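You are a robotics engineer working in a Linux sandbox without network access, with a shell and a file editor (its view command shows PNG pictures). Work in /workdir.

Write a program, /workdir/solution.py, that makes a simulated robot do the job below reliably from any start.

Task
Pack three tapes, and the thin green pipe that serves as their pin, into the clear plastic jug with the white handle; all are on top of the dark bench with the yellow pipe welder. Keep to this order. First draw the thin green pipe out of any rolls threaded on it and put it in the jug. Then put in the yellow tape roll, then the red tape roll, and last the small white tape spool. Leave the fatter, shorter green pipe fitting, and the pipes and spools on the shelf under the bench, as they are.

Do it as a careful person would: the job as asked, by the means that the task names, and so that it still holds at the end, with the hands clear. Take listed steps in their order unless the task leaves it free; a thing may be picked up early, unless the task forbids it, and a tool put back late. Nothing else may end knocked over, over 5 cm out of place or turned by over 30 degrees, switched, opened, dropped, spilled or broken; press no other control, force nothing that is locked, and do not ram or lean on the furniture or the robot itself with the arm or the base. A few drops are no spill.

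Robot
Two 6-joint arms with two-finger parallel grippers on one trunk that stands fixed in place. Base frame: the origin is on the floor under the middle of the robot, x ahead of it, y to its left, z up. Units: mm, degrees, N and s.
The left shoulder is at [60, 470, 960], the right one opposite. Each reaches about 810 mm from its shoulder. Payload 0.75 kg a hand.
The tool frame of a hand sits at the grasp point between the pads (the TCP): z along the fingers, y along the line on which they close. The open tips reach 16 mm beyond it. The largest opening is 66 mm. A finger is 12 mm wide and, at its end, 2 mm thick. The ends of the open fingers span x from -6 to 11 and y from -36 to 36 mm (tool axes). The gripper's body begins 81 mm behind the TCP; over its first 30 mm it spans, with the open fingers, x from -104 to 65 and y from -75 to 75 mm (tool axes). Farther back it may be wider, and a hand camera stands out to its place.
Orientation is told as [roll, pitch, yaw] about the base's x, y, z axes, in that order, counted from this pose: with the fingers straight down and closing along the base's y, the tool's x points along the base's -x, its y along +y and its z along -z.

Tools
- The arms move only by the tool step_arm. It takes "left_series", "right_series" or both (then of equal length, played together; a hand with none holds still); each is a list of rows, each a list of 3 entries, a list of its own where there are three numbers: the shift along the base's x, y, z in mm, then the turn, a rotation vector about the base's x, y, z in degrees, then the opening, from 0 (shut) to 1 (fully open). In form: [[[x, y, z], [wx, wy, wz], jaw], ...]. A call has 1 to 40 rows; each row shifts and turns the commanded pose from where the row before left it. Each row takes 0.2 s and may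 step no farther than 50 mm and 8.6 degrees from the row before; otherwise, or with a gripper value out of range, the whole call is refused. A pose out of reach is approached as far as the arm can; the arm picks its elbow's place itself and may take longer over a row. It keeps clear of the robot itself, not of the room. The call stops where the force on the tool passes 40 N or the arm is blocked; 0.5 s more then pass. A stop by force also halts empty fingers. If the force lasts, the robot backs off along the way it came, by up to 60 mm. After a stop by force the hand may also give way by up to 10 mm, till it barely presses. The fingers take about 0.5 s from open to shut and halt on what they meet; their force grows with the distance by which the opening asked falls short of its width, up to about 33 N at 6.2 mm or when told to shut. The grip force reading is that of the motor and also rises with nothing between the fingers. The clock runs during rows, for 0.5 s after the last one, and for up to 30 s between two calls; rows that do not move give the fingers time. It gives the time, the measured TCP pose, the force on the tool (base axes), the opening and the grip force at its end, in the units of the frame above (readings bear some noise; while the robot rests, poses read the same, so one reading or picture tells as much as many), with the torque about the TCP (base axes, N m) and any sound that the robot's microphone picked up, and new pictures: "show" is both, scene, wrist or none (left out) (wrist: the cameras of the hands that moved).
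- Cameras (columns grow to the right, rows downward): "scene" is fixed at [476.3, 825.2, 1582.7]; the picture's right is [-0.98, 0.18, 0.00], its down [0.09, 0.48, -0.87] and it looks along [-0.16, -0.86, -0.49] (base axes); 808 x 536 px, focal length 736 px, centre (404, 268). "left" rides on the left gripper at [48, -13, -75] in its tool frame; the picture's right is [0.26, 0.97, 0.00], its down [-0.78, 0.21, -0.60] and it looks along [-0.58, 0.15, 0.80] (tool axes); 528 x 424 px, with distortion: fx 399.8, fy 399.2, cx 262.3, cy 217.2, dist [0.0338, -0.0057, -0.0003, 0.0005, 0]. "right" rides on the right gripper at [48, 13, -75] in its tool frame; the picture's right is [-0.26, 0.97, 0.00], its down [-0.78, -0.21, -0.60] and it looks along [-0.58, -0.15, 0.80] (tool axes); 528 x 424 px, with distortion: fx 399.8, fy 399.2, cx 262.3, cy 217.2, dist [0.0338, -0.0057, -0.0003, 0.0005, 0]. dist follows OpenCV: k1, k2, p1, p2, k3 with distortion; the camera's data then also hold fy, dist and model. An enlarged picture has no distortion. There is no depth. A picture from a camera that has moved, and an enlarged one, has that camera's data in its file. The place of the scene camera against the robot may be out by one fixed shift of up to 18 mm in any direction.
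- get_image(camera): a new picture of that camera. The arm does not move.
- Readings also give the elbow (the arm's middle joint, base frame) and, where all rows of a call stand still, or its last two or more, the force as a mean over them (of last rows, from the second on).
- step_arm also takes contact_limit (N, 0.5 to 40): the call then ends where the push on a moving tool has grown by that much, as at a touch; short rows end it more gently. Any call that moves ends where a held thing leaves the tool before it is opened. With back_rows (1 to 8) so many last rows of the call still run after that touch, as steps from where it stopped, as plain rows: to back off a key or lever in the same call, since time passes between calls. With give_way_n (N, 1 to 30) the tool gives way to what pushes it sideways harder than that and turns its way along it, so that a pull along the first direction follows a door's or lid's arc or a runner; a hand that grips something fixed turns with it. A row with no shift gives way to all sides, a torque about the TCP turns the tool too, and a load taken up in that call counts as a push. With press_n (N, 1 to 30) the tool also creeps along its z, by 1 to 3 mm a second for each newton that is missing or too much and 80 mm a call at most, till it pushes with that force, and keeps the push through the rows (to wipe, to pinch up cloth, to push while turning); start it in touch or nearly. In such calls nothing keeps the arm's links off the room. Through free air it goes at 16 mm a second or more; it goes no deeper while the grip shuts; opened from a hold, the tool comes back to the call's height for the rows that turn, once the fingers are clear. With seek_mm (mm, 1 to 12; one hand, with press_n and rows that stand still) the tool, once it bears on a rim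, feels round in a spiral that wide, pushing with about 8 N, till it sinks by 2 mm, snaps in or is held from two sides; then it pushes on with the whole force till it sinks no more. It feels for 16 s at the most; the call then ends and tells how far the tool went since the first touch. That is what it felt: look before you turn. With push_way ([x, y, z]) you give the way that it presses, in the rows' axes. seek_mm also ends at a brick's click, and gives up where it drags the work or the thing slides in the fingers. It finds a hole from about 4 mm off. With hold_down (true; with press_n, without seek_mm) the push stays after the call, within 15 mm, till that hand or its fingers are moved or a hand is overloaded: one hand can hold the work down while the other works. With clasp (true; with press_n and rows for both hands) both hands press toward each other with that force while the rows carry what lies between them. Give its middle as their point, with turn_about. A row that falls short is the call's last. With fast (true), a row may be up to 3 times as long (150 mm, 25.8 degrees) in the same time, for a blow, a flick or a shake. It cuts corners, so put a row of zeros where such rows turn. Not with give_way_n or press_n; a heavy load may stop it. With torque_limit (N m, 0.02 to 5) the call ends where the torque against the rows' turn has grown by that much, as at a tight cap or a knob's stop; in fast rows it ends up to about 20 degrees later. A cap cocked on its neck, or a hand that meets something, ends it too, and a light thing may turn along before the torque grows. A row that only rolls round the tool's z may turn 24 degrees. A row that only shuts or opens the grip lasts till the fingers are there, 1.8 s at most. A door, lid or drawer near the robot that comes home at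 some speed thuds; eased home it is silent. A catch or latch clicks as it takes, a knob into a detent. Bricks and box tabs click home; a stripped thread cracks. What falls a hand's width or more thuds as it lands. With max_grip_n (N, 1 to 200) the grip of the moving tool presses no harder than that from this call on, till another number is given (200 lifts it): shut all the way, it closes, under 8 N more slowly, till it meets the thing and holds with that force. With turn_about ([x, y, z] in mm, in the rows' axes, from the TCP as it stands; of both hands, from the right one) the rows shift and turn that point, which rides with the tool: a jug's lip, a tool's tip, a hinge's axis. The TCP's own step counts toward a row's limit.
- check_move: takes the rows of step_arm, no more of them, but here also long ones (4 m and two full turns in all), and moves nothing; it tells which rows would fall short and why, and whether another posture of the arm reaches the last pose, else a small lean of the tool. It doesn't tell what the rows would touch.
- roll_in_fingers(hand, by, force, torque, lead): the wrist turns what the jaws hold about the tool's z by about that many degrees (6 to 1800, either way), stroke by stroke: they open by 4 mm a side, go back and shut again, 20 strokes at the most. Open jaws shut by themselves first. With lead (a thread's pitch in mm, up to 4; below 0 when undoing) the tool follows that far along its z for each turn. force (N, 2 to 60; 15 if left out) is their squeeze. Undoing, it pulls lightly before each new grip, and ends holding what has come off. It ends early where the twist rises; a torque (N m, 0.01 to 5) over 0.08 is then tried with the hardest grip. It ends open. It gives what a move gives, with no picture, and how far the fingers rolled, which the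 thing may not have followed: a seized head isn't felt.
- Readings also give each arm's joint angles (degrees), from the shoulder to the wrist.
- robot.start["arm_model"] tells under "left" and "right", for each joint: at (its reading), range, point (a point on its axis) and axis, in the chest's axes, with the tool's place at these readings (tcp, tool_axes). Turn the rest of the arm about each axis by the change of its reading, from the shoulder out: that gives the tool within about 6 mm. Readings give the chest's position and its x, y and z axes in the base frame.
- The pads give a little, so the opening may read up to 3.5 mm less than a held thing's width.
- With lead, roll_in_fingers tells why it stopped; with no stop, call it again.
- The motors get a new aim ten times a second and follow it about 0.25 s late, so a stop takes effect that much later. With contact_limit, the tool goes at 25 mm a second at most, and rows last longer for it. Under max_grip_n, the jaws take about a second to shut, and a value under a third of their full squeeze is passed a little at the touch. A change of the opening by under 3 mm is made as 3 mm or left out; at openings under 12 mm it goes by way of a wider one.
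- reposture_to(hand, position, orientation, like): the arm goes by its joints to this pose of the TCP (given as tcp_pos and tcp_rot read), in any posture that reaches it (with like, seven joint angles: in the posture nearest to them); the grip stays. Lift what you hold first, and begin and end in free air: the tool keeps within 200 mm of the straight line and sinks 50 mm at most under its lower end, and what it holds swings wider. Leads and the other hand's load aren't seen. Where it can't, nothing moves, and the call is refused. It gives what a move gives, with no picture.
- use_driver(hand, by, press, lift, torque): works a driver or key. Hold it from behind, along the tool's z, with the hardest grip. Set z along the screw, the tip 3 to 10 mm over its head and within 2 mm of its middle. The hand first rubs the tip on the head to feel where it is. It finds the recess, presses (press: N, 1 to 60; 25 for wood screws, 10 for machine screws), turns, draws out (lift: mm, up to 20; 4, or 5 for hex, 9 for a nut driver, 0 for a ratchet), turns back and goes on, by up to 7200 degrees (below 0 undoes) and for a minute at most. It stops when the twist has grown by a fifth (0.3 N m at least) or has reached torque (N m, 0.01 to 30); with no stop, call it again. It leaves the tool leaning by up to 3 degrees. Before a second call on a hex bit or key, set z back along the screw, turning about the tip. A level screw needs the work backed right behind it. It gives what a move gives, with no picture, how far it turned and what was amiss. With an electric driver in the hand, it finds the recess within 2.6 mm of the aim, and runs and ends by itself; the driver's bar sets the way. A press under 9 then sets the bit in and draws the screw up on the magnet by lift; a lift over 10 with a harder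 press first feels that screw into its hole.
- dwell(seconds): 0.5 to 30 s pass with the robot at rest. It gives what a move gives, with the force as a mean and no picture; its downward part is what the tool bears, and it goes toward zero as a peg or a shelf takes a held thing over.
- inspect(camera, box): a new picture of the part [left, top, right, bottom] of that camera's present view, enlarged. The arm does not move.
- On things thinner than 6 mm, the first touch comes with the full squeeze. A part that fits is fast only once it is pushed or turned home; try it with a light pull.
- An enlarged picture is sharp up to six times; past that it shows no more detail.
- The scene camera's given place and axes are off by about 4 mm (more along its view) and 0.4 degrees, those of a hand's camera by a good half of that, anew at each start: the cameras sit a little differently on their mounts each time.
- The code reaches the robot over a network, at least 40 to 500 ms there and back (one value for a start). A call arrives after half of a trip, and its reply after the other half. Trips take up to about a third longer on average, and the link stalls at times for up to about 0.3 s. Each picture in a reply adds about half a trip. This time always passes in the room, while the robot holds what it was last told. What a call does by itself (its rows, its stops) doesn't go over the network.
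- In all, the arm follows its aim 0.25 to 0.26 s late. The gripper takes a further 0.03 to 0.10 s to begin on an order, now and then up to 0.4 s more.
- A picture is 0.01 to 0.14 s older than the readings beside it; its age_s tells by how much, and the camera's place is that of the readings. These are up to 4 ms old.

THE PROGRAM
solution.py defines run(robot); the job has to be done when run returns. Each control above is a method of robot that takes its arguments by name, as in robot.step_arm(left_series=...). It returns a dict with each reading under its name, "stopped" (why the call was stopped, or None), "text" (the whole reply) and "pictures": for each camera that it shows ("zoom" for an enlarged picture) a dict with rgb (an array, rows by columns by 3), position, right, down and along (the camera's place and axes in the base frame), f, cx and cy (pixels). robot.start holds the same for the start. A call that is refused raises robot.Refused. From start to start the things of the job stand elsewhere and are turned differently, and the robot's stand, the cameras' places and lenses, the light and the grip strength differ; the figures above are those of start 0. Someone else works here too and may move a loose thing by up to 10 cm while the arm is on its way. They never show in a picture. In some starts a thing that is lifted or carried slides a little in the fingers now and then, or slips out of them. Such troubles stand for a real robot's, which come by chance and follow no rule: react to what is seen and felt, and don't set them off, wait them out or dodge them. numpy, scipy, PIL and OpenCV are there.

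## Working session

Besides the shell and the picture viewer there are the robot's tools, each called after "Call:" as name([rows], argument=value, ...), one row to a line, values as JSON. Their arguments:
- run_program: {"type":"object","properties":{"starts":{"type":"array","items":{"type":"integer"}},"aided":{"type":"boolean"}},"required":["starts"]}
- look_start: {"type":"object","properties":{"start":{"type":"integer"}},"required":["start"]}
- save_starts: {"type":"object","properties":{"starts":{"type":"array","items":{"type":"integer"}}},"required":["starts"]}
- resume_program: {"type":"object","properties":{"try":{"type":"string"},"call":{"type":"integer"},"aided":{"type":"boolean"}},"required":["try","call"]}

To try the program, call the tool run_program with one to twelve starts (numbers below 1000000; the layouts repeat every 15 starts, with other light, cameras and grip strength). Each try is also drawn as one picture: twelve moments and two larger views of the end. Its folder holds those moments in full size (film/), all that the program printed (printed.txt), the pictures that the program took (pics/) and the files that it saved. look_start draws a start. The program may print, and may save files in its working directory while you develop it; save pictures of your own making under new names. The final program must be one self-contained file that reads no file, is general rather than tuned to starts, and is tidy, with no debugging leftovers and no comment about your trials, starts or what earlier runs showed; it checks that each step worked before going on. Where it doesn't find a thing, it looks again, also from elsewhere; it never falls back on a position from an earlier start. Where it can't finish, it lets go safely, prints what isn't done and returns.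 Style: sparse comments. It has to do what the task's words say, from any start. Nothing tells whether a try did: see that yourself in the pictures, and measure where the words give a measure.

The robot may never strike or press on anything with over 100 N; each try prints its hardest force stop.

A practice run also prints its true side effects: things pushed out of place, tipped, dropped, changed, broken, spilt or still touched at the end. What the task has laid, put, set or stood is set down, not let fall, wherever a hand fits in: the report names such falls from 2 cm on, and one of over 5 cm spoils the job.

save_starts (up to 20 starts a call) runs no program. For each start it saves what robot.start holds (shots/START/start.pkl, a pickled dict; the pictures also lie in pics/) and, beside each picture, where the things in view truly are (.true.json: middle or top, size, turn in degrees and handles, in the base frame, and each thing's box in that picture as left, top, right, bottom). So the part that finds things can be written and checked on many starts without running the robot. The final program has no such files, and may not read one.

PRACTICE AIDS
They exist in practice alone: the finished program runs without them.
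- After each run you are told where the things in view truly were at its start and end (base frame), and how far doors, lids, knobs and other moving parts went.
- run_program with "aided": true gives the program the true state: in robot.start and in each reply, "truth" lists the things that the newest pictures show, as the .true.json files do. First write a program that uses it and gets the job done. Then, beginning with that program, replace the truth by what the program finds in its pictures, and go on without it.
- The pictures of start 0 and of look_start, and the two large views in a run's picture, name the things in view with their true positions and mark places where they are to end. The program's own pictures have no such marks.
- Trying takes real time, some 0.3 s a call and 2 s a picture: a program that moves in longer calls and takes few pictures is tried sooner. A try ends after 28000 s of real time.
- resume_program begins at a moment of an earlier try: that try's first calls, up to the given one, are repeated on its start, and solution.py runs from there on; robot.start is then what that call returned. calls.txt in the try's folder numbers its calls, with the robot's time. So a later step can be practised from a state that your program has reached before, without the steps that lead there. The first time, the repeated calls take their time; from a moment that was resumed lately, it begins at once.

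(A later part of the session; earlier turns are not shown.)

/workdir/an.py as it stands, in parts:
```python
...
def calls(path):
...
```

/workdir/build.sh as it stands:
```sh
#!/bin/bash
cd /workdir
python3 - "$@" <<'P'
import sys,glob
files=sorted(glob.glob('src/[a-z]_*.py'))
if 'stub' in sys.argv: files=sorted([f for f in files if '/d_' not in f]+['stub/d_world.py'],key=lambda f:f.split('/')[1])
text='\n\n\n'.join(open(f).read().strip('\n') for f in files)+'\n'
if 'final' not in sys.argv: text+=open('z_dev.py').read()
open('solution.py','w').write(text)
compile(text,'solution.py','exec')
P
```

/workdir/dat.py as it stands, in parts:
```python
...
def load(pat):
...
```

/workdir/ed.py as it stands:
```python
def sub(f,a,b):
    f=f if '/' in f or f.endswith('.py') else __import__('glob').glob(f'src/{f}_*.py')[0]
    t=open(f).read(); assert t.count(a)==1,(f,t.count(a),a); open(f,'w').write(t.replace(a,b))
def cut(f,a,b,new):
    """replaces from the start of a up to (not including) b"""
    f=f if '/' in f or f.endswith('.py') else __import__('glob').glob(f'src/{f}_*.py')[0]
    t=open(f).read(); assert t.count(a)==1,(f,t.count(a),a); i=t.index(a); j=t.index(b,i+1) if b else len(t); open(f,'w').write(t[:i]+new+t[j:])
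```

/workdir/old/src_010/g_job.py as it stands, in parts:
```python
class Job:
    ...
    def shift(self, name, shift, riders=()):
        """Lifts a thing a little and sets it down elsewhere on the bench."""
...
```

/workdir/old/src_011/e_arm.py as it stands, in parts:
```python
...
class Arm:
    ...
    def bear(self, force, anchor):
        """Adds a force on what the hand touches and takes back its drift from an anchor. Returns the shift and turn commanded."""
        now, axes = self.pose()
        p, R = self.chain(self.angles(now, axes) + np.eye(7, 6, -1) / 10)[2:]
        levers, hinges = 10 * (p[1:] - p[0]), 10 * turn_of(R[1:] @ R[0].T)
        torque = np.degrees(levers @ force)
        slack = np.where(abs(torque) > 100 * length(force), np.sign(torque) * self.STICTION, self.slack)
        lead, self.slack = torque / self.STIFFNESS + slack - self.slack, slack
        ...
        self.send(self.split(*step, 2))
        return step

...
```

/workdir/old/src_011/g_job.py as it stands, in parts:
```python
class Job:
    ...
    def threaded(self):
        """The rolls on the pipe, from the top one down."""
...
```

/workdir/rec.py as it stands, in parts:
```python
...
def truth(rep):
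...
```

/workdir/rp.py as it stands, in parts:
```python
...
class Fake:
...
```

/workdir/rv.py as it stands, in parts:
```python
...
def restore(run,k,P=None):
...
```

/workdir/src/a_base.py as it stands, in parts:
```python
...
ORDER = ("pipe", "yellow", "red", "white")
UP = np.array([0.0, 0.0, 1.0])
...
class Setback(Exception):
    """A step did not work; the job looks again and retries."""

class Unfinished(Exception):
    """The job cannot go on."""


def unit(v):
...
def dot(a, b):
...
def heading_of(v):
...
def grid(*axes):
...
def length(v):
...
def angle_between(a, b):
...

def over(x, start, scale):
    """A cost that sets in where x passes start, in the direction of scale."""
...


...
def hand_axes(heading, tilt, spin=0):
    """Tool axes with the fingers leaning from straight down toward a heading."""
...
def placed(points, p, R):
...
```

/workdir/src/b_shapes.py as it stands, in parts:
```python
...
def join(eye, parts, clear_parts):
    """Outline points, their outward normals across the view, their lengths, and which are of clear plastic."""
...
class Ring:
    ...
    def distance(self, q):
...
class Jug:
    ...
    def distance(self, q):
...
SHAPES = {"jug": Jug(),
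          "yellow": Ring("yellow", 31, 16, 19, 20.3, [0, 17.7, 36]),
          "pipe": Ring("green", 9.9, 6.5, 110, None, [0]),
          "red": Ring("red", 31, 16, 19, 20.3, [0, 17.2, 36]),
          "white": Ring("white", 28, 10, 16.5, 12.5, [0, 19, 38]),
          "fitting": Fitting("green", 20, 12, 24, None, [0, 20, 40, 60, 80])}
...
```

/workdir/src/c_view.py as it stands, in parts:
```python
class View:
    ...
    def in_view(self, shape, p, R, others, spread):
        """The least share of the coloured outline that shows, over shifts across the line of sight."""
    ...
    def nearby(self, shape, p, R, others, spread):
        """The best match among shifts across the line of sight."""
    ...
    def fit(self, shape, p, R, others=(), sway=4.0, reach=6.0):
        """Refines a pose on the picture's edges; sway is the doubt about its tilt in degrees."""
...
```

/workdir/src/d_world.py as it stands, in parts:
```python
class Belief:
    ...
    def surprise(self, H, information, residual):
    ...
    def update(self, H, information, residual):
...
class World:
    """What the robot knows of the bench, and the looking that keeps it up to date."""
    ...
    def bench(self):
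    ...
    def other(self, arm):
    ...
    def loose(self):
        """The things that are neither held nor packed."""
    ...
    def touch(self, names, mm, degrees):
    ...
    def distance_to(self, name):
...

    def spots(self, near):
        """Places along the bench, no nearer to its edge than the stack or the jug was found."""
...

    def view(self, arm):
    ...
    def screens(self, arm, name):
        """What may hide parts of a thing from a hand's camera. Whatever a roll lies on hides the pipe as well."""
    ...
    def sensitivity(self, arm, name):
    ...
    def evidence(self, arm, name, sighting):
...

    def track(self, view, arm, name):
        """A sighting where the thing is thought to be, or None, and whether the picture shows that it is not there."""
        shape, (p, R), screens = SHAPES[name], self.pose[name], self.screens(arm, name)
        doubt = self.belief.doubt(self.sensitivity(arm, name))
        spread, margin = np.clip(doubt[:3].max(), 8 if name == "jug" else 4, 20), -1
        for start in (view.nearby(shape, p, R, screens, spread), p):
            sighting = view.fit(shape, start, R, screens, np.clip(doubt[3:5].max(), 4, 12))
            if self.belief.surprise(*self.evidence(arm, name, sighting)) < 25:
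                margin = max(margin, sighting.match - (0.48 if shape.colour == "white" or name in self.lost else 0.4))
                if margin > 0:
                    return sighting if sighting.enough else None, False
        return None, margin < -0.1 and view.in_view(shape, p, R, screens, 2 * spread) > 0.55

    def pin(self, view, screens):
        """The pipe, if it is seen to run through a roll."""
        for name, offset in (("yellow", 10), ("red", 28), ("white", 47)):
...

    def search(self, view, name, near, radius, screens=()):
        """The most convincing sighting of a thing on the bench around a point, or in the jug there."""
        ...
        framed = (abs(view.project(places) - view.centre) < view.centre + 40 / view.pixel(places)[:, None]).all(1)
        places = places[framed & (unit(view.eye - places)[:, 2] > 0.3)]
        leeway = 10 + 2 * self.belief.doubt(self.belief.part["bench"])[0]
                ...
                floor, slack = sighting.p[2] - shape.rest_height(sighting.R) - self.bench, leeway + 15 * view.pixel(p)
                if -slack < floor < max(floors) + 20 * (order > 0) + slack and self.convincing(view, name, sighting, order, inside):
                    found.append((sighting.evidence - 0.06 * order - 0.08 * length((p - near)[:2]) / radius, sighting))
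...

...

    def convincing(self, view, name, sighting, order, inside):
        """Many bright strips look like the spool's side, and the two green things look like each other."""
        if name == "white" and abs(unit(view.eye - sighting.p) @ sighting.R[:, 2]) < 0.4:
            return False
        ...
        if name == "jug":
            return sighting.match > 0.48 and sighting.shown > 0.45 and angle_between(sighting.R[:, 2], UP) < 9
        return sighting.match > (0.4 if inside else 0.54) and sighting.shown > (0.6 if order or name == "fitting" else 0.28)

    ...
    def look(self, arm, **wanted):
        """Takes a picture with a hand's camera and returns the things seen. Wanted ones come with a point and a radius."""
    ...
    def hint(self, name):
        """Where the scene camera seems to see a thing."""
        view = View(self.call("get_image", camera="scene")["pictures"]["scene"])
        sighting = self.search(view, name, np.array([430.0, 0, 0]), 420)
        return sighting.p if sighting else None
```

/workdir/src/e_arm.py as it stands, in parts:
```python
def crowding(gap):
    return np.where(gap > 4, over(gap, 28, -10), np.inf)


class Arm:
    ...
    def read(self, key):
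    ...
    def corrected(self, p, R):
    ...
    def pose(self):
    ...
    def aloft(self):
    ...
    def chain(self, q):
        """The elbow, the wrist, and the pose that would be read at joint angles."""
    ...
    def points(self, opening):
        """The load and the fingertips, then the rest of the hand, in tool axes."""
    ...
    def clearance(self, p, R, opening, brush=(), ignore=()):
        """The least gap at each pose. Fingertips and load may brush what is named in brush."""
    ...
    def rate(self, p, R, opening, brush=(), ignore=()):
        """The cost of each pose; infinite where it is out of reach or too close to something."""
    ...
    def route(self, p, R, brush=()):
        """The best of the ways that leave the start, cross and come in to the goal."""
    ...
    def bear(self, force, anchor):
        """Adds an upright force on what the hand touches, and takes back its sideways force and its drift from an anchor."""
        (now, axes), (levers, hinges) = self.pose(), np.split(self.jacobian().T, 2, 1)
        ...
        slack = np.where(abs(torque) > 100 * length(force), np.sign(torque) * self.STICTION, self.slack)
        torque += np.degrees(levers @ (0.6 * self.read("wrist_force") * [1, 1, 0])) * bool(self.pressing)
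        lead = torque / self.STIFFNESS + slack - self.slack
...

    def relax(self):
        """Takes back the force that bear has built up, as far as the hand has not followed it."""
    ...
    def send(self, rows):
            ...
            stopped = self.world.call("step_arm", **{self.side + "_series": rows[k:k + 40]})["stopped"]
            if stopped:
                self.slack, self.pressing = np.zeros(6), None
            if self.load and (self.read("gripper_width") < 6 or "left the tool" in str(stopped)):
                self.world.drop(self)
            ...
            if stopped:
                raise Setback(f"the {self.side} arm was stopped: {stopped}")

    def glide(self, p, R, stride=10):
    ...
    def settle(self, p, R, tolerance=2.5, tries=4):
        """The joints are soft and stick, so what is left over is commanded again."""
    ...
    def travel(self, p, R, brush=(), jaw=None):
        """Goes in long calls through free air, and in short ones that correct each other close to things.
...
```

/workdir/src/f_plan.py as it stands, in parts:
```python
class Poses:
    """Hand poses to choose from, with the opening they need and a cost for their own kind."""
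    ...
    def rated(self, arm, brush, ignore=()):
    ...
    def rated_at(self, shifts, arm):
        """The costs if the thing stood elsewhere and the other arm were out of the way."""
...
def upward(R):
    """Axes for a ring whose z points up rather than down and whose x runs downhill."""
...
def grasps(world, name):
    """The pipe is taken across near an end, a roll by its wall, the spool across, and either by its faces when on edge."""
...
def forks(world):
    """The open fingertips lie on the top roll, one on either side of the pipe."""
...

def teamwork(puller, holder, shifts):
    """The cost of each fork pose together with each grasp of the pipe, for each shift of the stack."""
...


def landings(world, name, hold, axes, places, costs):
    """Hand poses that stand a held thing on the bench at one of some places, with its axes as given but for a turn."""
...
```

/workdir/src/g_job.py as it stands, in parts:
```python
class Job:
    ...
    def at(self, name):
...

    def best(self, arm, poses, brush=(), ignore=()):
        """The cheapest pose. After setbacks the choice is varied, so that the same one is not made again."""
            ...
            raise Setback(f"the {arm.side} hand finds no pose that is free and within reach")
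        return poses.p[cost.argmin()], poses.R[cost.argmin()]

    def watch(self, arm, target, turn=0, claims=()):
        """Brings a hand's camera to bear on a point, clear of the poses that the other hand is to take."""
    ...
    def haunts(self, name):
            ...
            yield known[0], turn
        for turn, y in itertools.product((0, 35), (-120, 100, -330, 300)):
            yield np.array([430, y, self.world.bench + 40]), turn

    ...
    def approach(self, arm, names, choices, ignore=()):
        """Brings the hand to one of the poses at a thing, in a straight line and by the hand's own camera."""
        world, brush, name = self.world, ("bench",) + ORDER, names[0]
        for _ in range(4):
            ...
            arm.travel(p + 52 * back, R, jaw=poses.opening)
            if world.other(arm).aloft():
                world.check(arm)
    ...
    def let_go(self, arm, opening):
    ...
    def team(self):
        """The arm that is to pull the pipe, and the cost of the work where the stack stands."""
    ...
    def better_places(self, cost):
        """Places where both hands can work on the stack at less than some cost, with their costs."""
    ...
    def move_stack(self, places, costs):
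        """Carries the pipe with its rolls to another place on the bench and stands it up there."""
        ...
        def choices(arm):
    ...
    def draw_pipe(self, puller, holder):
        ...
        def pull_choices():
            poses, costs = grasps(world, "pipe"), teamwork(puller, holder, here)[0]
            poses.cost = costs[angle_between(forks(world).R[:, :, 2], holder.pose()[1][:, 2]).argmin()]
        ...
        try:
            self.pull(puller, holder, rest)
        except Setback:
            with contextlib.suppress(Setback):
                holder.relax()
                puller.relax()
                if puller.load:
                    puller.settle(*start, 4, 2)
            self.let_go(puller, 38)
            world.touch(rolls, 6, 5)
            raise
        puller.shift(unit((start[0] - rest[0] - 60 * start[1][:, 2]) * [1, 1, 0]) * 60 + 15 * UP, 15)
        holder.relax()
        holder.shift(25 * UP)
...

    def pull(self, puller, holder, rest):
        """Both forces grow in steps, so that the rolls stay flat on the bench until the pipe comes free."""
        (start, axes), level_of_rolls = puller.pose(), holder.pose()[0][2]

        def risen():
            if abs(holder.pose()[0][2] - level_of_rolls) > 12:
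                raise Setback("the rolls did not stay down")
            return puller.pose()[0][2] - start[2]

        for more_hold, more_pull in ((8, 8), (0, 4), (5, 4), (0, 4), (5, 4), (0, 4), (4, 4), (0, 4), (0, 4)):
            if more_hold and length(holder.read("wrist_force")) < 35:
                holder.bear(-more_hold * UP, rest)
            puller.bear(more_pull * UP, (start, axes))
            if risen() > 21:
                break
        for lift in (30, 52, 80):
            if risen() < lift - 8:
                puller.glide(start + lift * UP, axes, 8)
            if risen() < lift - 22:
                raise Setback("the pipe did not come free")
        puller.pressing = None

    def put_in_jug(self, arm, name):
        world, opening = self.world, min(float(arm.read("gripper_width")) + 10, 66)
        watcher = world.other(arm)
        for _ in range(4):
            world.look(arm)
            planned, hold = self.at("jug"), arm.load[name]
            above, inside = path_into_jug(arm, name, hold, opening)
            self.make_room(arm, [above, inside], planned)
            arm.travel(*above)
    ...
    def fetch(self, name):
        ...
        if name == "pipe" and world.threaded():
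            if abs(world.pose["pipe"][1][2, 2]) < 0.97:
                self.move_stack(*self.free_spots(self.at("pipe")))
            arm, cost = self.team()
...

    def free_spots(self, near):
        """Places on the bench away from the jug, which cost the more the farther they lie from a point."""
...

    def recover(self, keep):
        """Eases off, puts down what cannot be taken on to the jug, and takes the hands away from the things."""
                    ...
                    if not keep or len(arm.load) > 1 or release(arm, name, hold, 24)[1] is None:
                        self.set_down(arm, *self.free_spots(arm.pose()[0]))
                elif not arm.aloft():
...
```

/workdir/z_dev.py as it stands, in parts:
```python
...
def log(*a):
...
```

View /workdir/tmp/m.png

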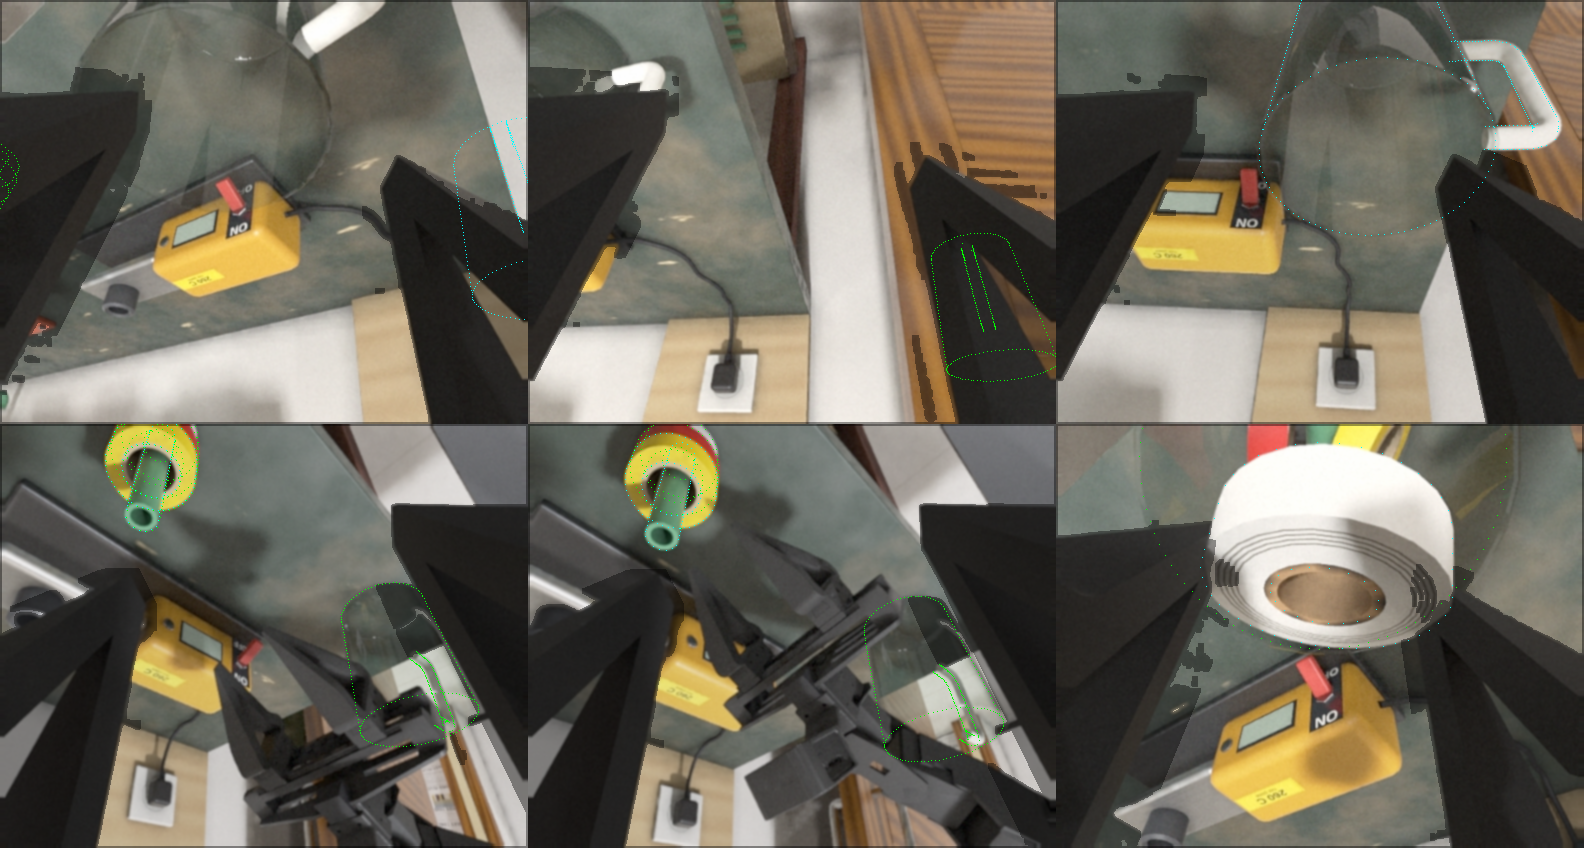

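View /workdir/runs/015_start40/pics/000_scene.png

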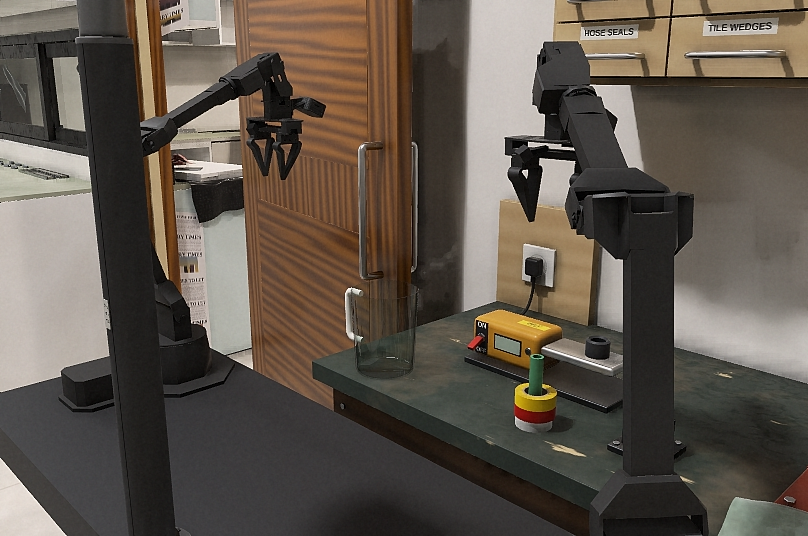

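```bash
cd /workdir && python3 - <<'P'
from ed import *
cut('d','    def track(self, view, arm, name):','    def pin(','''    def track(self, view, arm, name):
        """A sighting where the thing is thought to be, or None, and whether the picture shows that it is not there.
        A middling match shows neither."""
        shape, (p, R), screens = SHAPES[name], self.pose[name], self.screens(arm, name)
        doubt = self.belief.doubt(self.sensitivity(arm, name))
        spread, best = np.clip(doubt[:3].max(), 8 if name == "jug" else 4, 20), 0
        for start in (view.nearby(shape, p, R, screens, spread), p):
            sighting = view.fit(shape, start, R, screens, np.clip(doubt[3:5].max(), 4, 12))
            best = max(best, sighting.match)
            if (sighting.match > (0.48 if shape.colour == "white" or name in self.lost else 0.4)
                    and self.belief.surprise(*self.evidence(arm, name, sighting)) < 25):
                return sighting if sighting.enough else None, False
        return None, not 0.33 < best < 0.55 and view.in_view(shape, p, R, screens, 2 * spread) > 0.55

''')
sub('d','places = places[framed & (unit(view.eye - places)[:, 2] > 0.3)]','places = places[framed & (unit(view.eye - places)[:, 2] > 0.3) & within_span(places)]')
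sub('d','''        if name == "white" and abs(''','''        if not within_span(sighting.p):
            return False
        if name == "white" and abs(''')
sub('a','''def over(x, start, scale):''','''def within_span(p):
    """Whether one of the hands could get to a place on the bench."""
    return (np.hypot(p[..., 0] - 60, abs(p[..., 1]) - 470) < 730) & (p[..., 0] > 220) & (p[..., 0] < 640) & (abs(p[..., 1]) < 520)


def over(x, start, scale):''')
P
./build.sh; cat > tmp/hint.py <<'P'
import sys; sys.path.insert(0,'/workdir')
from rv import *
AX={0:(448,76),1:(367,124),2:(457,44),3:(404,58),4:(439,-77),5:(439,30),6:(353,17),7:(474,140),8:(372,37),9:(365,95),10:(321,174),11:(400,117),12:(405,170),13:(457,-33),14:(464,28)}
for s in map(int,sys.argv[1:]):
    st=pickle.load(open(f'shots/{s}/start.pkl','rb')); f=Fake(st); f.rep,f.pic=st,st['pictures']['scene']; w=World(f)
    t=time.time(); p=w.hint('jug'); y=w.hint('yellow'); print(s,'jug err',None if p is None else (p[:2]-AX[s%15]).round(),'yellow',None if y is None else y.round(),'%.1fs'%(time.time()-t),flush=True)
P
(python3 tmp/hint.py 0 1 2 3 4 5 6 7 8 9 > tmp/e1 & python3 tmp/hint.py 10 11 12 13 14 15 16 17 18 19 > tmp/e2; wait); cat tmp/e1 tmp/e2
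```

```text
0 jug err [-4.  6.] yellow [ 437. -167.  930.] 1.2s
1 jug err [ -6. -18.] yellow [ 387. -138.  928.] 1.3s
2 jug err [14. 19.] yellow [ 437. -134.  924.] 1.2s
3 jug err None yellow [ 429. -135.  919.] 1.0s
4 jug err [-2.  4.] yellow [ 440. -187.  915.] 1.1s
5 jug err [6. 3.] yellow [ 497. -136.  907.] 1.1s
6 jug err [-5.  8.] yellow [ 344. -129.  925.] 1.0s
7 jug err [5. 7.] yellow [ 480. -144.  916.] 1.2s
8 jug err [-1. 12.] yellow [ 389. -130.  930.] 1.0s
9 jug err None yellow [ 389. -118.  933.] 0.9s
10 jug err None yellow [ 326. -143.  915.] 0.9s
11 jug err [ 151. -481.] yellow [ 400. -182.  920.] 1.8s
12 jug err [-5. -1.] yellow [ 438. -139.  917.] 1.2s
13 jug err None yellow [ 480. -144.  927.] 1.0s
14 jug err [22. 39.] yellow [ 493. -135.  922.] 1.0s
15 jug err None yellow [ 446. -190.  916.] 1.0s
16 jug err None yellow [ 388. -123.  932.] 0.9s
17 jug err None yellow [ 436. -146.  920.] 1.4s
18 jug err None yellow [ 445. -138.  924.] 1.4s
19 jug err [2. 8.] yellow [ 444. -183.  920.] 1.0s
```

```bash
cd /workdir && python3 - <<'P'
from ed import *
sub('d','def search(self, view, name, near, radius, screens=()):','def search(self, view, name, near, radius, screens=(), lenient=False):')
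sub('d','self.convincing(view, name, sighting, order, inside):','self.convincing(view, name, sighting, order, lenient or inside):')
sub('d','def convincing(self, view, name, sighting, order, inside):','def convincing(self, view, name, sighting, order, lenient):')
sub('d','''            return sighting.match > 0.48 and sighting.shown > 0.45 and angle_between(sighting.R[:, 2], UP) < 9
        return sighting.match > (0.4 if inside else 0.54) and''','''            return sighting.match > 0.48 - 0.14 * lenient and sighting.shown > 0.45 and angle_between(sighting.R[:, 2], UP) < 9
        return sighting.match > 0.54 - 0.14 * lenient and''')
sub('d','np.array([430.0, 0, 0]), 420)','self.middle(), 420, lenient=True)')
sub('d','''    def spots(self, near):''','''    def middle(self):
        """The point on the bench around which things are sought."""
        return np.r_[self.home["yellow"][:2] + [-15, 200] if "yellow" in self.home else [430, 0], self.bench + 60]

    def spots(self, near):''')
sub('g','''        for turn, y in itertools.product((0, 35), (-120, 100, -330, 300)):
            yield np.array([430, y, self.world.bench + 40]), turn''','''        for (x, turn), y in itertools.product(((0, 0), (-50, 35), (60, -35)), (0, 130, -130, -260, 260, -400)):
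            yield self.world.middle() + [x, y, 0], turn''')
sub('tmp/hint.py',"t=time.time(); p=w.hint('jug'); y=w.hint('yellow');","t=time.time(); y=w.hint('yellow'); w.home['yellow']=y; p=w.hint('jug');")
P
./build.sh; (python3 tmp/hint.py 0 1 2 3 4 5 6 7 8 9 > tmp/e1 & python3 tmp/hint.py 10 11 12 13 14 15 16 17 18 19 > tmp/e2; wait); cat tmp/e1 tmp/e2 | cut -d'y' -f1 | tr '\n' '|'
```

```text
0 jug err [-4.  5.] |1 jug err [ -6. -17.] |2 jug err [-0.  6.] |3 jug err [214. -99.] |4 jug err [-2.  4.] |5 jug err [7. 3.] |6 jug err [-6.  8.] |7 jug err [5. 7.] |8 jug err [-1. 12.] |9 jug err [4. 5.] |10 jug err None |11 jug err [ 136. -406.] |12 jug err [-6. -1.] |13 jug err [ -51. -121.] |14 jug err [36. 63.] |15 jug err [-6.  3.] |16 jug err [-146. -287.] |17 jug err [ 114. -290.] |18 jug err None |19 jug err [2. 8.] |
```

```bash
cd /workdir && python3 - <<'P'
from ed import *
sub('d','def search(self, view, name, near, radius, screens=(), lenient=False):','def search(self, view, name, near, radius, screens=()):')
sub('d','self.convincing(view, name, sighting, order, lenient or inside):','self.convincing(view, name, sighting, order, inside):')
sub('d','def convincing(self, view, name, sighting, order, lenient):','def convincing(self, view, name, sighting, order, inside):')
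sub('d','''sighting.match > 0.48 - 0.14 * lenient and''','''sighting.match > 0.48 and''')
sub('d','''sighting.match > 0.54 - 0.14 * lenient and''','''sighting.match > (0.4 if inside else 0.54) and''')
sub('d','420, lenient=True)','420)')
P
cat > tmp/hit.py <<'P'
import sys; sys.path.insert(0,'/workdir')
from rv import *
run='runs/'+sys.argv[1]; side=sys.argv[2]; w,cam,wanted,T=restore(run,int(sys.argv[3])); C=pickle.load(open(run+'/calls.pkl','rb')); arm=w.arms[side]
print('err',arm.error,'jug',w.pose['jug'][0],heading_of(w.pose['jug'][1][:,0]),'true',T.get('jug',[0])[0],'y',w.pose['yellow'][0],T['yellow'][0])
for k in map(int,sys.argv[4:]):
    w.reply={**w.reply,**C[k][2]}; p,R=arm.pose(); tips,rest=arm.points(arm.jaw); pts=np.vstack([tips,rest]); q=placed(pts,p,R)
    d=w.distance_to('jug')(q); i=d.argmin(); print(k,p,'gap',d.min().round(1),'tool pt',pts[i],'at',q[i],'all',arm.clearance(p[None],R[None],arm.jaw,('bench',)+ORDER))
P
python3 tmp/hit.py 015_start44 left 66 63 65 67 68 69 70; python3 tmp/hit.py 015_start44 left 38 35 36 37 40 44 45 46; grep -n "travel left" runs/015_start44/log.txt | sed -n 2,4p
```

```text
err [ 5.5  2.  -2.6 -2.1  2.4  0.3] jug [469.2  23.  932.4] 79.00149522777808 true [463.6  28.3 935. ] y [ 460.8 -188.3  902.7] [ 457.  -182.   904.4]
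63 [ 420.6 -112.  1037.9] gap 31.9 tool pt [ 27.  49. -45.] at [ 424.1  -40.5 1032.6] all [31.9]
65 [ 425.1 -119.6 1018.9] gap 22.6 tool pt [ 22.  75. -73.] at [ 433.1  -13.6 1031. ] all [22.6]
67 [ 429.6 -126.7  997.4] gap 0.5 tool pt [ 22.  75. -73.] at [ 438.8  -20.8 1009. ] all [0.5]
68 [ 431.4 -134.6  991.9] gap -1.0 tool pt [ 22.   75.  -84.5] at [ 436.2  -20.6 1007.5] all [-1.]
69 [ 432.3 -146.   990.6] gap 3.4 tool pt [ 22.  75. -96.] at [ 433.2  -23.9 1011.2] all [3.4]
70 [ 425.2 -153.5  988.8] gap 10.9 tool pt [ 22.  75. -96.] at [ 428.8  -31.3 1008.6] all [10.9]
err [-6.4 -5.3 -1.6 -1.9  2.3 -0.6] jug [468.7  21.3 931.8] 79.38345888324329 true [463.6  28.3 935. ] y [ 459.5 -187.1  902.6] [ 458.  -183.   904.4]
35 [ 408.8 -132.7  992.4] gap 19.5 tool pt [ 22.  75. -73.] at [ 407.9  -26.3 1003.4] all [19.5]
36 [ 422.9 -143.6  953.3] gap 16.1 tool pt [ 22.   75.  -84.5] at [415.2 -30.  970.1] all [16.1]
37 [ 427.5 -149.9  956.6] gap 17.7 tool pt [  7.3  75.  -96. ] at [416.  -32.8 989. ] all [17.7]
40 [ 427.3 -182.1  946.1] gap 39.7 tool pt [ 22.  75. -96.] at [414.6 -60.1 963.1] all [39.7]
44 [ 438.1 -187.4  937.7] gap 39.7 tool pt [ 22.  75. -96.] at [424.1 -65.7 955.4] all [28.1]
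45 [ 443.8 -193.4  931.5] gap 42.9 tool pt [ 22.  75. -96.] at [429.5 -71.9 950.3] all [19.7]
46 [ 446.1 -191.7  930.9] gap 40.4 tool pt [ 22.  75. -96.] at [432.  -70.1 949.7] all [20.2]
44:travel left [ 335.5  165.8 1131.9] R(-47,14) jaw=66
110:travel left [ 425.4 -150.7  957.9] R(-45,66) jaw=46
151:travel left [ 336.3  167.8 1132.9] R(-47,14) jaw=66
```

```bash
cd /workdir && grep -n -B1 -A12 "^    61 r" runs/015_start44/log.txt | cut -c1-210 | sed 's/  */ /g' | tail -13; cat > tmp/rt.py <<'P'
import sys; sys.path.insert(0,'/workdir')
from rv import *
run='runs/015_start44'; w,cam,wanted,T=restore(run,60); C=pickle.load(open(run+'/calls.pkl','rb')); arm=w.arms['left']
w.look(w.arms[cam],**wanted); w.reply={**w.reply,**C[61][2]}; print(arm.error,w.pose['jug'][0]); arm.jaw=46
g=list(map(float,sys.argv[1:])); way,gap=arm.route(np.array(g[:3]),hand_axes(g[3],g[4]))
p,R=arm.corrected(*arm.chain(way)[2:])
for a,b,c in list(zip(p,R,gap))[-12:]: print(a,heading_of(b[:,2]).round(),angle_between(b[:,2],-UP).round(),c.round(1))
P
```

```text
180: 61 r 80.8 5 [31.3 89. 4.1] -> [ 322. -216.3 1123.4] [ 1.9 -13.5 41.5] F [-8. -9. -8.] w 65.6 
181-settle right [ 322.7 -218.5 1123.4] R(43,14) 6 2
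182-approach left (yellow pipe) fork_choices
183-travel left [ 430.8 -149. 957.5] R(-52,66) jaw=46
184- 62 l 85.4 18 [ 65.1 -272.7 -49.7] -> [ 395.3 -88.5 1083.5] [ 10.1 -63.8 -58.8] F [-9. 18. -2.] w 45.9 
185- 63 l 86.6 3 [ 18.9 -25.6 -44.1] -> [ 415.1 -114. 1040.5] [ 9.1 -65.1 -58.2] F [-8. 17. 1.] w 45.9 
186-check left
187- 64 get_image {'camera': 'right'} P457,-183,915/0 J467,50,935/0 T457,-182,904/0 T458,-183,885/0 W456,-183,868/0
188- saw y460,-188,902/0 p460,-187,913/0 r461,-189,884/0 w459,-188,866/0 f528,-306,939/13* lost b858 err [ 1. -0.1 -0.2 -0.7 -1.7 1.3]
189- 65 l 87.9 1 [ 4.5 -7.9 -20. ] -> [ 419.6 -121.6 1021.5] [ 9.6 -64.6 -58.6] F [-8. 18. 2.] w 45.9 
190-check left
191- 66 get_image {'camera': 'right'} P457,-183,915/0 J467,50,935/0 T457,-182,904/0 T458,-183,885/0 W456,-183,868/0
192- saw y460,-188,902/0 p460,-187,913/0 r461,-189,884/0 w459,-188,866/0 f527,-305,941/12* lost b858 err [ 1. -0. -0.2 -0.7 -1.7 1.3]
```

```bash
cd /workdir && python3 tmp/rt.py 430.8 -149 957.5 -52 66; grep -n -A8 "^    66 get" runs/015_start44/log.txt | cut -c1-170 | sed 's/  */ /g' | tail -7
```

```text
[-1.3 -8.3 -1.3 -3.5  1.7 -1.1] [469.2  23.1 932.4]
[ 360.1  -57.6 1154. ] -51.0 66.0 60.0
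[ 369.1  -68.3 1139.7] -51.0 66.0 60.0
[ 377.6  -78.6 1124.7] -51.0 67.0 60.0
[ 385.6  -88.5 1109. ] -50.0 67.0 60.0
[ 393.2  -97.9 1092.5] -50.0 67.0 53.9
[ 400.2 -106.9 1075.3] -50.0 67.0 47.9
[ 406.7 -115.4 1057.4] -50.0 67.0 50.2
[ 412.7 -123.3 1038.7] -50.0 67.0 39.8
[ 418.1 -130.7 1019.4] -51.0 67.0 21.0
[ 423.  -137.5  999.4] -51.0 67.0 7.4
[ 427.2 -143.6  978.8] -51.0 66.0 4.9
[ 430.8 -149.   957.5] -52.0 66.0 5.5
193- 67 l 89.2 1 [ 4.7 -7.1 -21. ] -> [ 424.1 -128.7 1000. ] [ 8.9 -64.7 -58.6] F [-6. 15. 3.] w 45.9 
194- 68 l 90.0 1 [ 4.4 -6.2 -20.1] -> [ 425.9 -136.6 994.5] [ 11.1 -65.7 -62. ] F [-10. 14. 9.] w 45.9 
195- 69 l 91.0 1 [ 5.9 -3.7 -35.9] -> [ 426.8 -148. 993.2] [ 17.3 -66.6 -69.5] F [-12. 12. 21.] w 45.9 
196-settle left [ 430.8 -149. 957.5] R(-52,66) 6 2
197- 70 l 92.6 4 [ -4.2 -0.2 -43. ] -> [ 419.7 -155.5 991.4] [ 17. -66.9 -70.5] F [-1. 4. 0.] w 45.9 stopped in row 4 (left hand): the force on the tool passed it
198-SETBACK in settle the left arm was stopped: stopped in row 4 (left hand): the force on the tool passed its limit at 40 N (the readings are from after the stop); the c
199-SETBACK in travel the left arm was stopped: stopped in row 4 (left hand): the force on the tool passed its limit at 40 N (the readings are from after the stop); the c
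```

```bash
cd /workdir && python3 - <<'P'
from ed import *
sub('a','''class Unfinished(Exception):''','''class Stop(Setback):
    """The robot has ended a move early."""


class Unfinished(Exception):''')
sub('e','np.where(gap > 4, over(gap, 28, -10), np.inf)','np.where(gap > 4, over(gap, 28, -10) + over(gap, 14, -3), np.inf)')
sub('e','''            if stopped:
                self.slack, self.pressing = np.zeros(6), None
''','''            for arm in self.world.arms.values() if stopped else ():
                arm.slack, arm.pressing = np.zeros(6), None
''')
sub('e','raise Setback(f"the {self.side} arm was stopped: {stopped}")','raise Stop(stopped)')
sub('e','0.6 * self.read("wrist_force")','0.25 * self.read("wrist_force")')
sub('e','Adds an upright force on','Adds a force on')
cut('f','def teamwork(','def landings(','''def teamwork(puller, holder, shifts, fork=None):
    """The cost of each fork pose together with each grasp of the pipe, for each shift of the stack."""
    world, pull = puller.world, grasps(puller.world, "pipe")
    if fork:
        holding = np.zeros((1, 1))
    else:
        fork = forks(world)
        ready = Poses(fork.p + 40 * unit(0.3 * UP - fork.R[:, :, 2]), fork.R, fork.opening, 0)
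        holding = fork.rated_at(shifts, holder) + ready.rated_at(shifts, holder) / 2
    pulling = pull.rated_at(shifts, puller) + pull.rated_at(shifts + 50 * UP, puller) / 2
    pulling += over(length(world.pose["pipe"][0] + shifts - puller.shoulder), 600, 80)[:, None]
    able = np.flatnonzero(np.isfinite(pulling).any(0))
    tips, rest = puller.points(pull.opening)
    points, grace = placed(np.vstack([tips, rest]), pull.p[able], pull.R[able]), np.r_[[14] * len(tips), [-4] * len(rest)]
    together = np.full((len(fork.p), len(pull.p)), np.inf)
    for k in np.flatnonzero(np.isfinite(holding).any(0) & (len(able) > 0)):
        gaps = [holder.distance(points + lift * UP, fork.p[k], fork.R[k], fork.opening) + grace for lift in (0, 45, 90)]
        together[k, able] = crowding(np.min(gaps, (0, 2)))
    return holding[:, :, None] + pulling[:, None] + together


''')
cut('g','    def best(self, arm, poses','    def watch(','''    def choose(self, arm, costs):
        """The index of the cheapest pose. After setbacks the choice is varied, so that the same one is not made again."""
        if not np.isfinite(costs.min()):
            raise Setback(f"the {arm.side} hand finds no pose that is free and within reach")
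        return (costs + 0.4 * min(self.setbacks, 4) * self.chance.random(len(costs))).argmin()

    def best(self, arm, poses, brush=(), ignore=()):
        k = self.choose(arm, poses.rated(arm, brush, ignore))
        return poses.p[k], poses.R[k]

    def way_in(self, arm, poses, ignore):
        """A pose at a thing, and the step back from it to where the hand's camera sees the thing ahead."""
        costs = poses.rated(arm, ("bench",) + ORDER, ignore)
        k, rise, away = grid(np.argsort(costs)[:12], [0, 0.3, 0.8, 2, 9], [52, 40])
        p, R = poses.p[k], poses.R[k]
        backs = away[:, None] * unit(rise[:, None] * UP - R[:, :, 2])
        costs = costs[k] + abs(np.log(rise + 0.7)) / 2 + (52 - away) / 20 + over(-dot(backs, R[:, :, 0]), 13, 5)
        k = self.choose(arm, costs + arm.rate(p + backs, R, poses.opening, ("bench",) + ORDER, ignore))
        return p[k], R[k], backs[k]

''')
cut('g','        world, brush, name = self.world, ("bench",) + ORDER, names[0]','            if world.other(arm).aloft():','''        world, name = self.world, names[0]
        for _ in range(4):
            poses, planned = choices(), self.at(name)
            p, R, back = self.way_in(arm, poses, ignore)
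            arm.travel(p + back, R, jaw=poses.opening)
            back, offset, seen = unit(back), p - planned, set()
''')
cut('g','            poses, costs = grasps(world, "pipe"), teamwork','            return poses','''            poses, (p, R) = grasps(world, "pipe"), holder.pose()
            poses.cost = teamwork(puller, holder, here, Poses(p[None], R[None], holder.jaw, 0))[0, 0]
''')
cut('g','        try:\n            self.pull(puller, holder, rest)','        puller.shift(unit((start','''        try:
            self.pull(puller, holder, rest)
        except Setback:
            with contextlib.suppress(Setback):
                holder.relax()
                puller.relax()
                if puller.load:
                    puller.settle(*start, 4, 2)
            self.let_go(puller, 38)
            world.touch(rolls, 6, 5)
            raise
''')
cut('g','    def pull(self, puller, holder, rest):','    def put_in_jug(','''    def pull(self, puller, holder, rest):
        """The pull grows in steps until the pipe comes free. The holder presses harder only if the rolls begin to rise.
        Friction in the joints can pass for force and stop a move, so after a stop the forces are built up anew."""
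        (start, axes), way = puller.pose(), upward(self.world.pose["pipe"][1])[:, 2]
        level_of_rolls = holder.pose()[0][2]

        def risen():
            if abs(holder.pose()[0][2] - level_of_rolls) > 12:
                raise Setback("the rolls did not stay down")
            return (puller.pose()[0] - start) @ way

        for press in (7, 14, 12, 10):
            with contextlib.suppress(Stop):
                holder.bear(-press * UP, rest)
                for more in (8, 4, 4, 4, 4, 4, 4, 4, 4):
                    if risen() > 21:
                        break
                    if holder.pose()[0][2] > level_of_rolls + 1.5 and holder.read("wrist_force")[2] < 26:
                        holder.bear(-5 * UP, rest)
                    puller.bear(more * way, (start + risen() * way, axes))
                for lift in (30, 52, 80):
                    if risen() < lift - 8:
                        puller.glide(start + lift * way, axes, 8)
                    if risen() < lift - 22:
                        raise Setback("the pipe did not come free")
                puller.pressing = None
                return
        raise Setback("the pull was stopped again and again")

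''')
sub('g','if abs(world.pose["pipe"][1][2, 2]) < 0.97:','if abs(world.pose[world.threaded()[0]][1][2, 2]) < 0.95:')
cut('g','    def free_spots(self, near):','    def recover(','''    def free_spots(self, near, carried_along):
        """Places on the bench away from other things, which cost the more the farther they lie from a point."""
        world = self.world
        spots = world.spots(np.r_[near[:2], world.bench + 10])
        costs = length((spots - near)[:, :2]) / 100
        for name in set(world.loose()) & set(world.pose) - set(carried_along):
            costs += over(world.distance_to(name)(spots), 70, -10)
        best = np.argsort(costs)[:16]
        return spots[best], costs[best]

''')
sub('g','self.move_stack(*self.free_spots(self.at("pipe")))','self.move_stack(*self.free_spots(self.at("pipe"), ORDER))')
sub('g','self.free_spots(arm.pose()[0])','self.free_spots(arm.pose()[0], arm.load)')
P
./build.sh; cat > tp.py <<'P'
# planner study on the true layouts: tp.py layouts
from rv import *
exec(open('src/g_job.py').read())
def make(s,jit=0):
    st=pickle.load(open(f'shots/{s}/start.pkl','rb')); w=World(Fake(st)); rng=np.random.default_rng(jit)
    T={}
    for f in glob.glob(f'shots/{s}/pics/*.true.json'):
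        d=json.load(open(f)); d=d if isinstance(d,list) else d.get('things',d.get('truth')); T.update(rec.truth({'truth':d}))
    p=T['pipe'][0]; I=np.eye(3)
    w.pose.update(pipe=(p,I),yellow=(p+[1,0,-10.5],I),red=(p+[1,0,-29.5],I),white=(p+[0,0,-47],I),jug=(T['jug'][0]+(rng.normal(0,4,3)*[1,1,0] if jit else 0),T['jug'][1]),fitting=(p+[50,-160,19],I))
    w.lost=set(); w.home={n:w.pose[n][0] for n in w.pose}; w.back=max(p[0]+100,T['jug'][0][0]+65)
    j=Job.__new__(Job); j.world=w; j.arms=list(w.arms.values()); j.setbacks=0; j.chance=rng
    return w,j
def describe(j):
    w=j.world; arm,c=j.team(); C=teamwork(arm,w.other(arm),np.zeros((1,3)))[0]; a,b=np.unravel_index(C.argmin(),C.shape); F=forks(w); G=grasps(w,'pipe'); h=w.other(arm)
    ready=F.p[a]+40*unit(0.3*UP-F.R[a][:,2]); ign=ORDER+('arm',)
    return f"{arm.side[0]} {c:.1f} fork({heading_of(F.R[a][:,2]):.0f},{angle_between(F.R[a][:,2],-UP):.0f}) gap {h.clearance(np.array([F.p[a],ready]),F.R[[a,a]],46,('bench',),ign).round()} reach {length((F.p[a]-h.shoulder)[:2]):.0f} pull({heading_of(G.R[b][:,2]):.0f},{angle_between(G.R[b][:,2],-UP):.0f})"
if __name__=='__main__':
  for s in map(int,sys.argv[1:]):
    w,j=make(s); c=j.team()[1]; line=f'{s}: '+describe(j)
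    if c>6:
        P,costs=j.better_places(c); here=w.pose['pipe'][0]; line+=' | '+' '.join(f'({d[0]:.0f},{d[1]:.0f}){k:.1f}' for d,k in zip(P[:4]-here,costs))
        if len(P):
            for n in ORDER: w.pose[n]=(w.pose[n][0]+P[0]-here,w.pose[n][1])
            line+=' -> '+describe(j)
    print(line,flush=True)
P
(python3 tp.py 0 1 2 3 4 5 6 > tmp/e1 2>&1 & python3 tp.py 7 8 9 10 11 12 13 14 > tmp/e2 2>&1; wait); cat tmp/e1 tmp/e2
```

```text
0: r 4.5 fork(-45,66) gap [36. 42.] reach 753 pull(90,35)
1: r 4.1 fork(-45,58) gap [50. 60.] reach 687 pull(105,45)
2: r 4.0 fork(-30,66) gap [35. 38.] reach 711 pull(105,35)
3: r 4.4 fork(-30,66) gap [25. 21.] reach 711 pull(105,35)
4: l inf fork(0,58) gap [ 9. 26.] reach 467 pull(0,15) | (1,360)10.8 (1,340)10.8 (1,300)11.0 (1,320)11.2 -> l 4.0 fork(38,66) gap [34. 34.] reach 737 pull(-105,35)
5: r 28.4 fork(-22,74) gap [5. 5.] reach 737 pull(105,35) | (-44,-20)6.9 (-44,-40)7.1 (-44,0)7.2 (-29,-20)7.6 -> r 4.6 fork(-30,66) gap [28. 28.] reach 731 pull(105,35)
6: r 4.7 fork(-15,74) gap [22. 43.] reach 664 pull(105,35)
7: r 3.7 fork(-60,58) gap [43. 46.] reach 739 pull(90,45)
8: r 4.5 fork(-22,66) gap [24. 25.] reach 687 pull(120,35)
9: r 4.1 fork(-45,58) gap [50. 34.] reach 687 pull(105,45)
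10: r 4.0 fork(-90,58) gap [24. 29.] reach 665 pull(75,45)
11: r 3.4 fork(-75,58) gap [41. 43.] reach 731 pull(75,45)
12: r 3.0 fork(-75,58) gap [28. 40.] reach 713 pull(60,45)
13: l inf fork(0,58) gap [-18.   5.] reach 537 pull(0,15) | (-44,300)10.4 (-44,280)10.8 (-44,320)11.1 (-44,260)11.2 -> l 3.9 fork(38,66) gap [27. 27.] reach 731 pull(-105,35)
14: r 9.4 fork(-22,74) gap [12. 15.] reach 737 pull(105,35) | (-29,-20)7.2 (-29,0)7.3 (-29,20)7.5 (-29,-40)7.6 -> r 5.0 fork(-30,74) gap [22. 33.] reach 737 pull(90,35)
```

```bash
cd /workdir && ls && wc -l src/*.py solution.py && ls runs 2>/dev/null | tail -20
```

```text
an.py
an2.py
an3.py
build.sh
col.py
crop.py
dat.py
dev.py
ds.py
dv.py
ed.py
ev.py
exp1.py
exp2.py
exp3.py
exp4.py
exp5.py
lg.py
lib0.py
mont.py
old
ov.py
ov2.py
pics
pl.py
rec.py
rp.py
runs
rv.py
shots
sm.py
solution.py
src
start0
stub
t1.py
t2.py
t3.py
tmp
topv.py
tp.py
z_dev.py
   102 src/a_base.py
   138 src/b_shapes.py
   194 src/c_view.py
   324 src/d_world.py
   245 src/e_arm.py
   151 src/f_plan.py
   374 src/g_job.py
  1618 solution.py
  3146 total
013_start21
013_start4
013_start5
013_start8
014_start30
014_start31
014_start32
014_start33
014_start37
014_start38
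014_start39
014_start43
015_start31
015_start32
015_start34
015_start35
015_start40
015_start41
015_start43
015_start44
```

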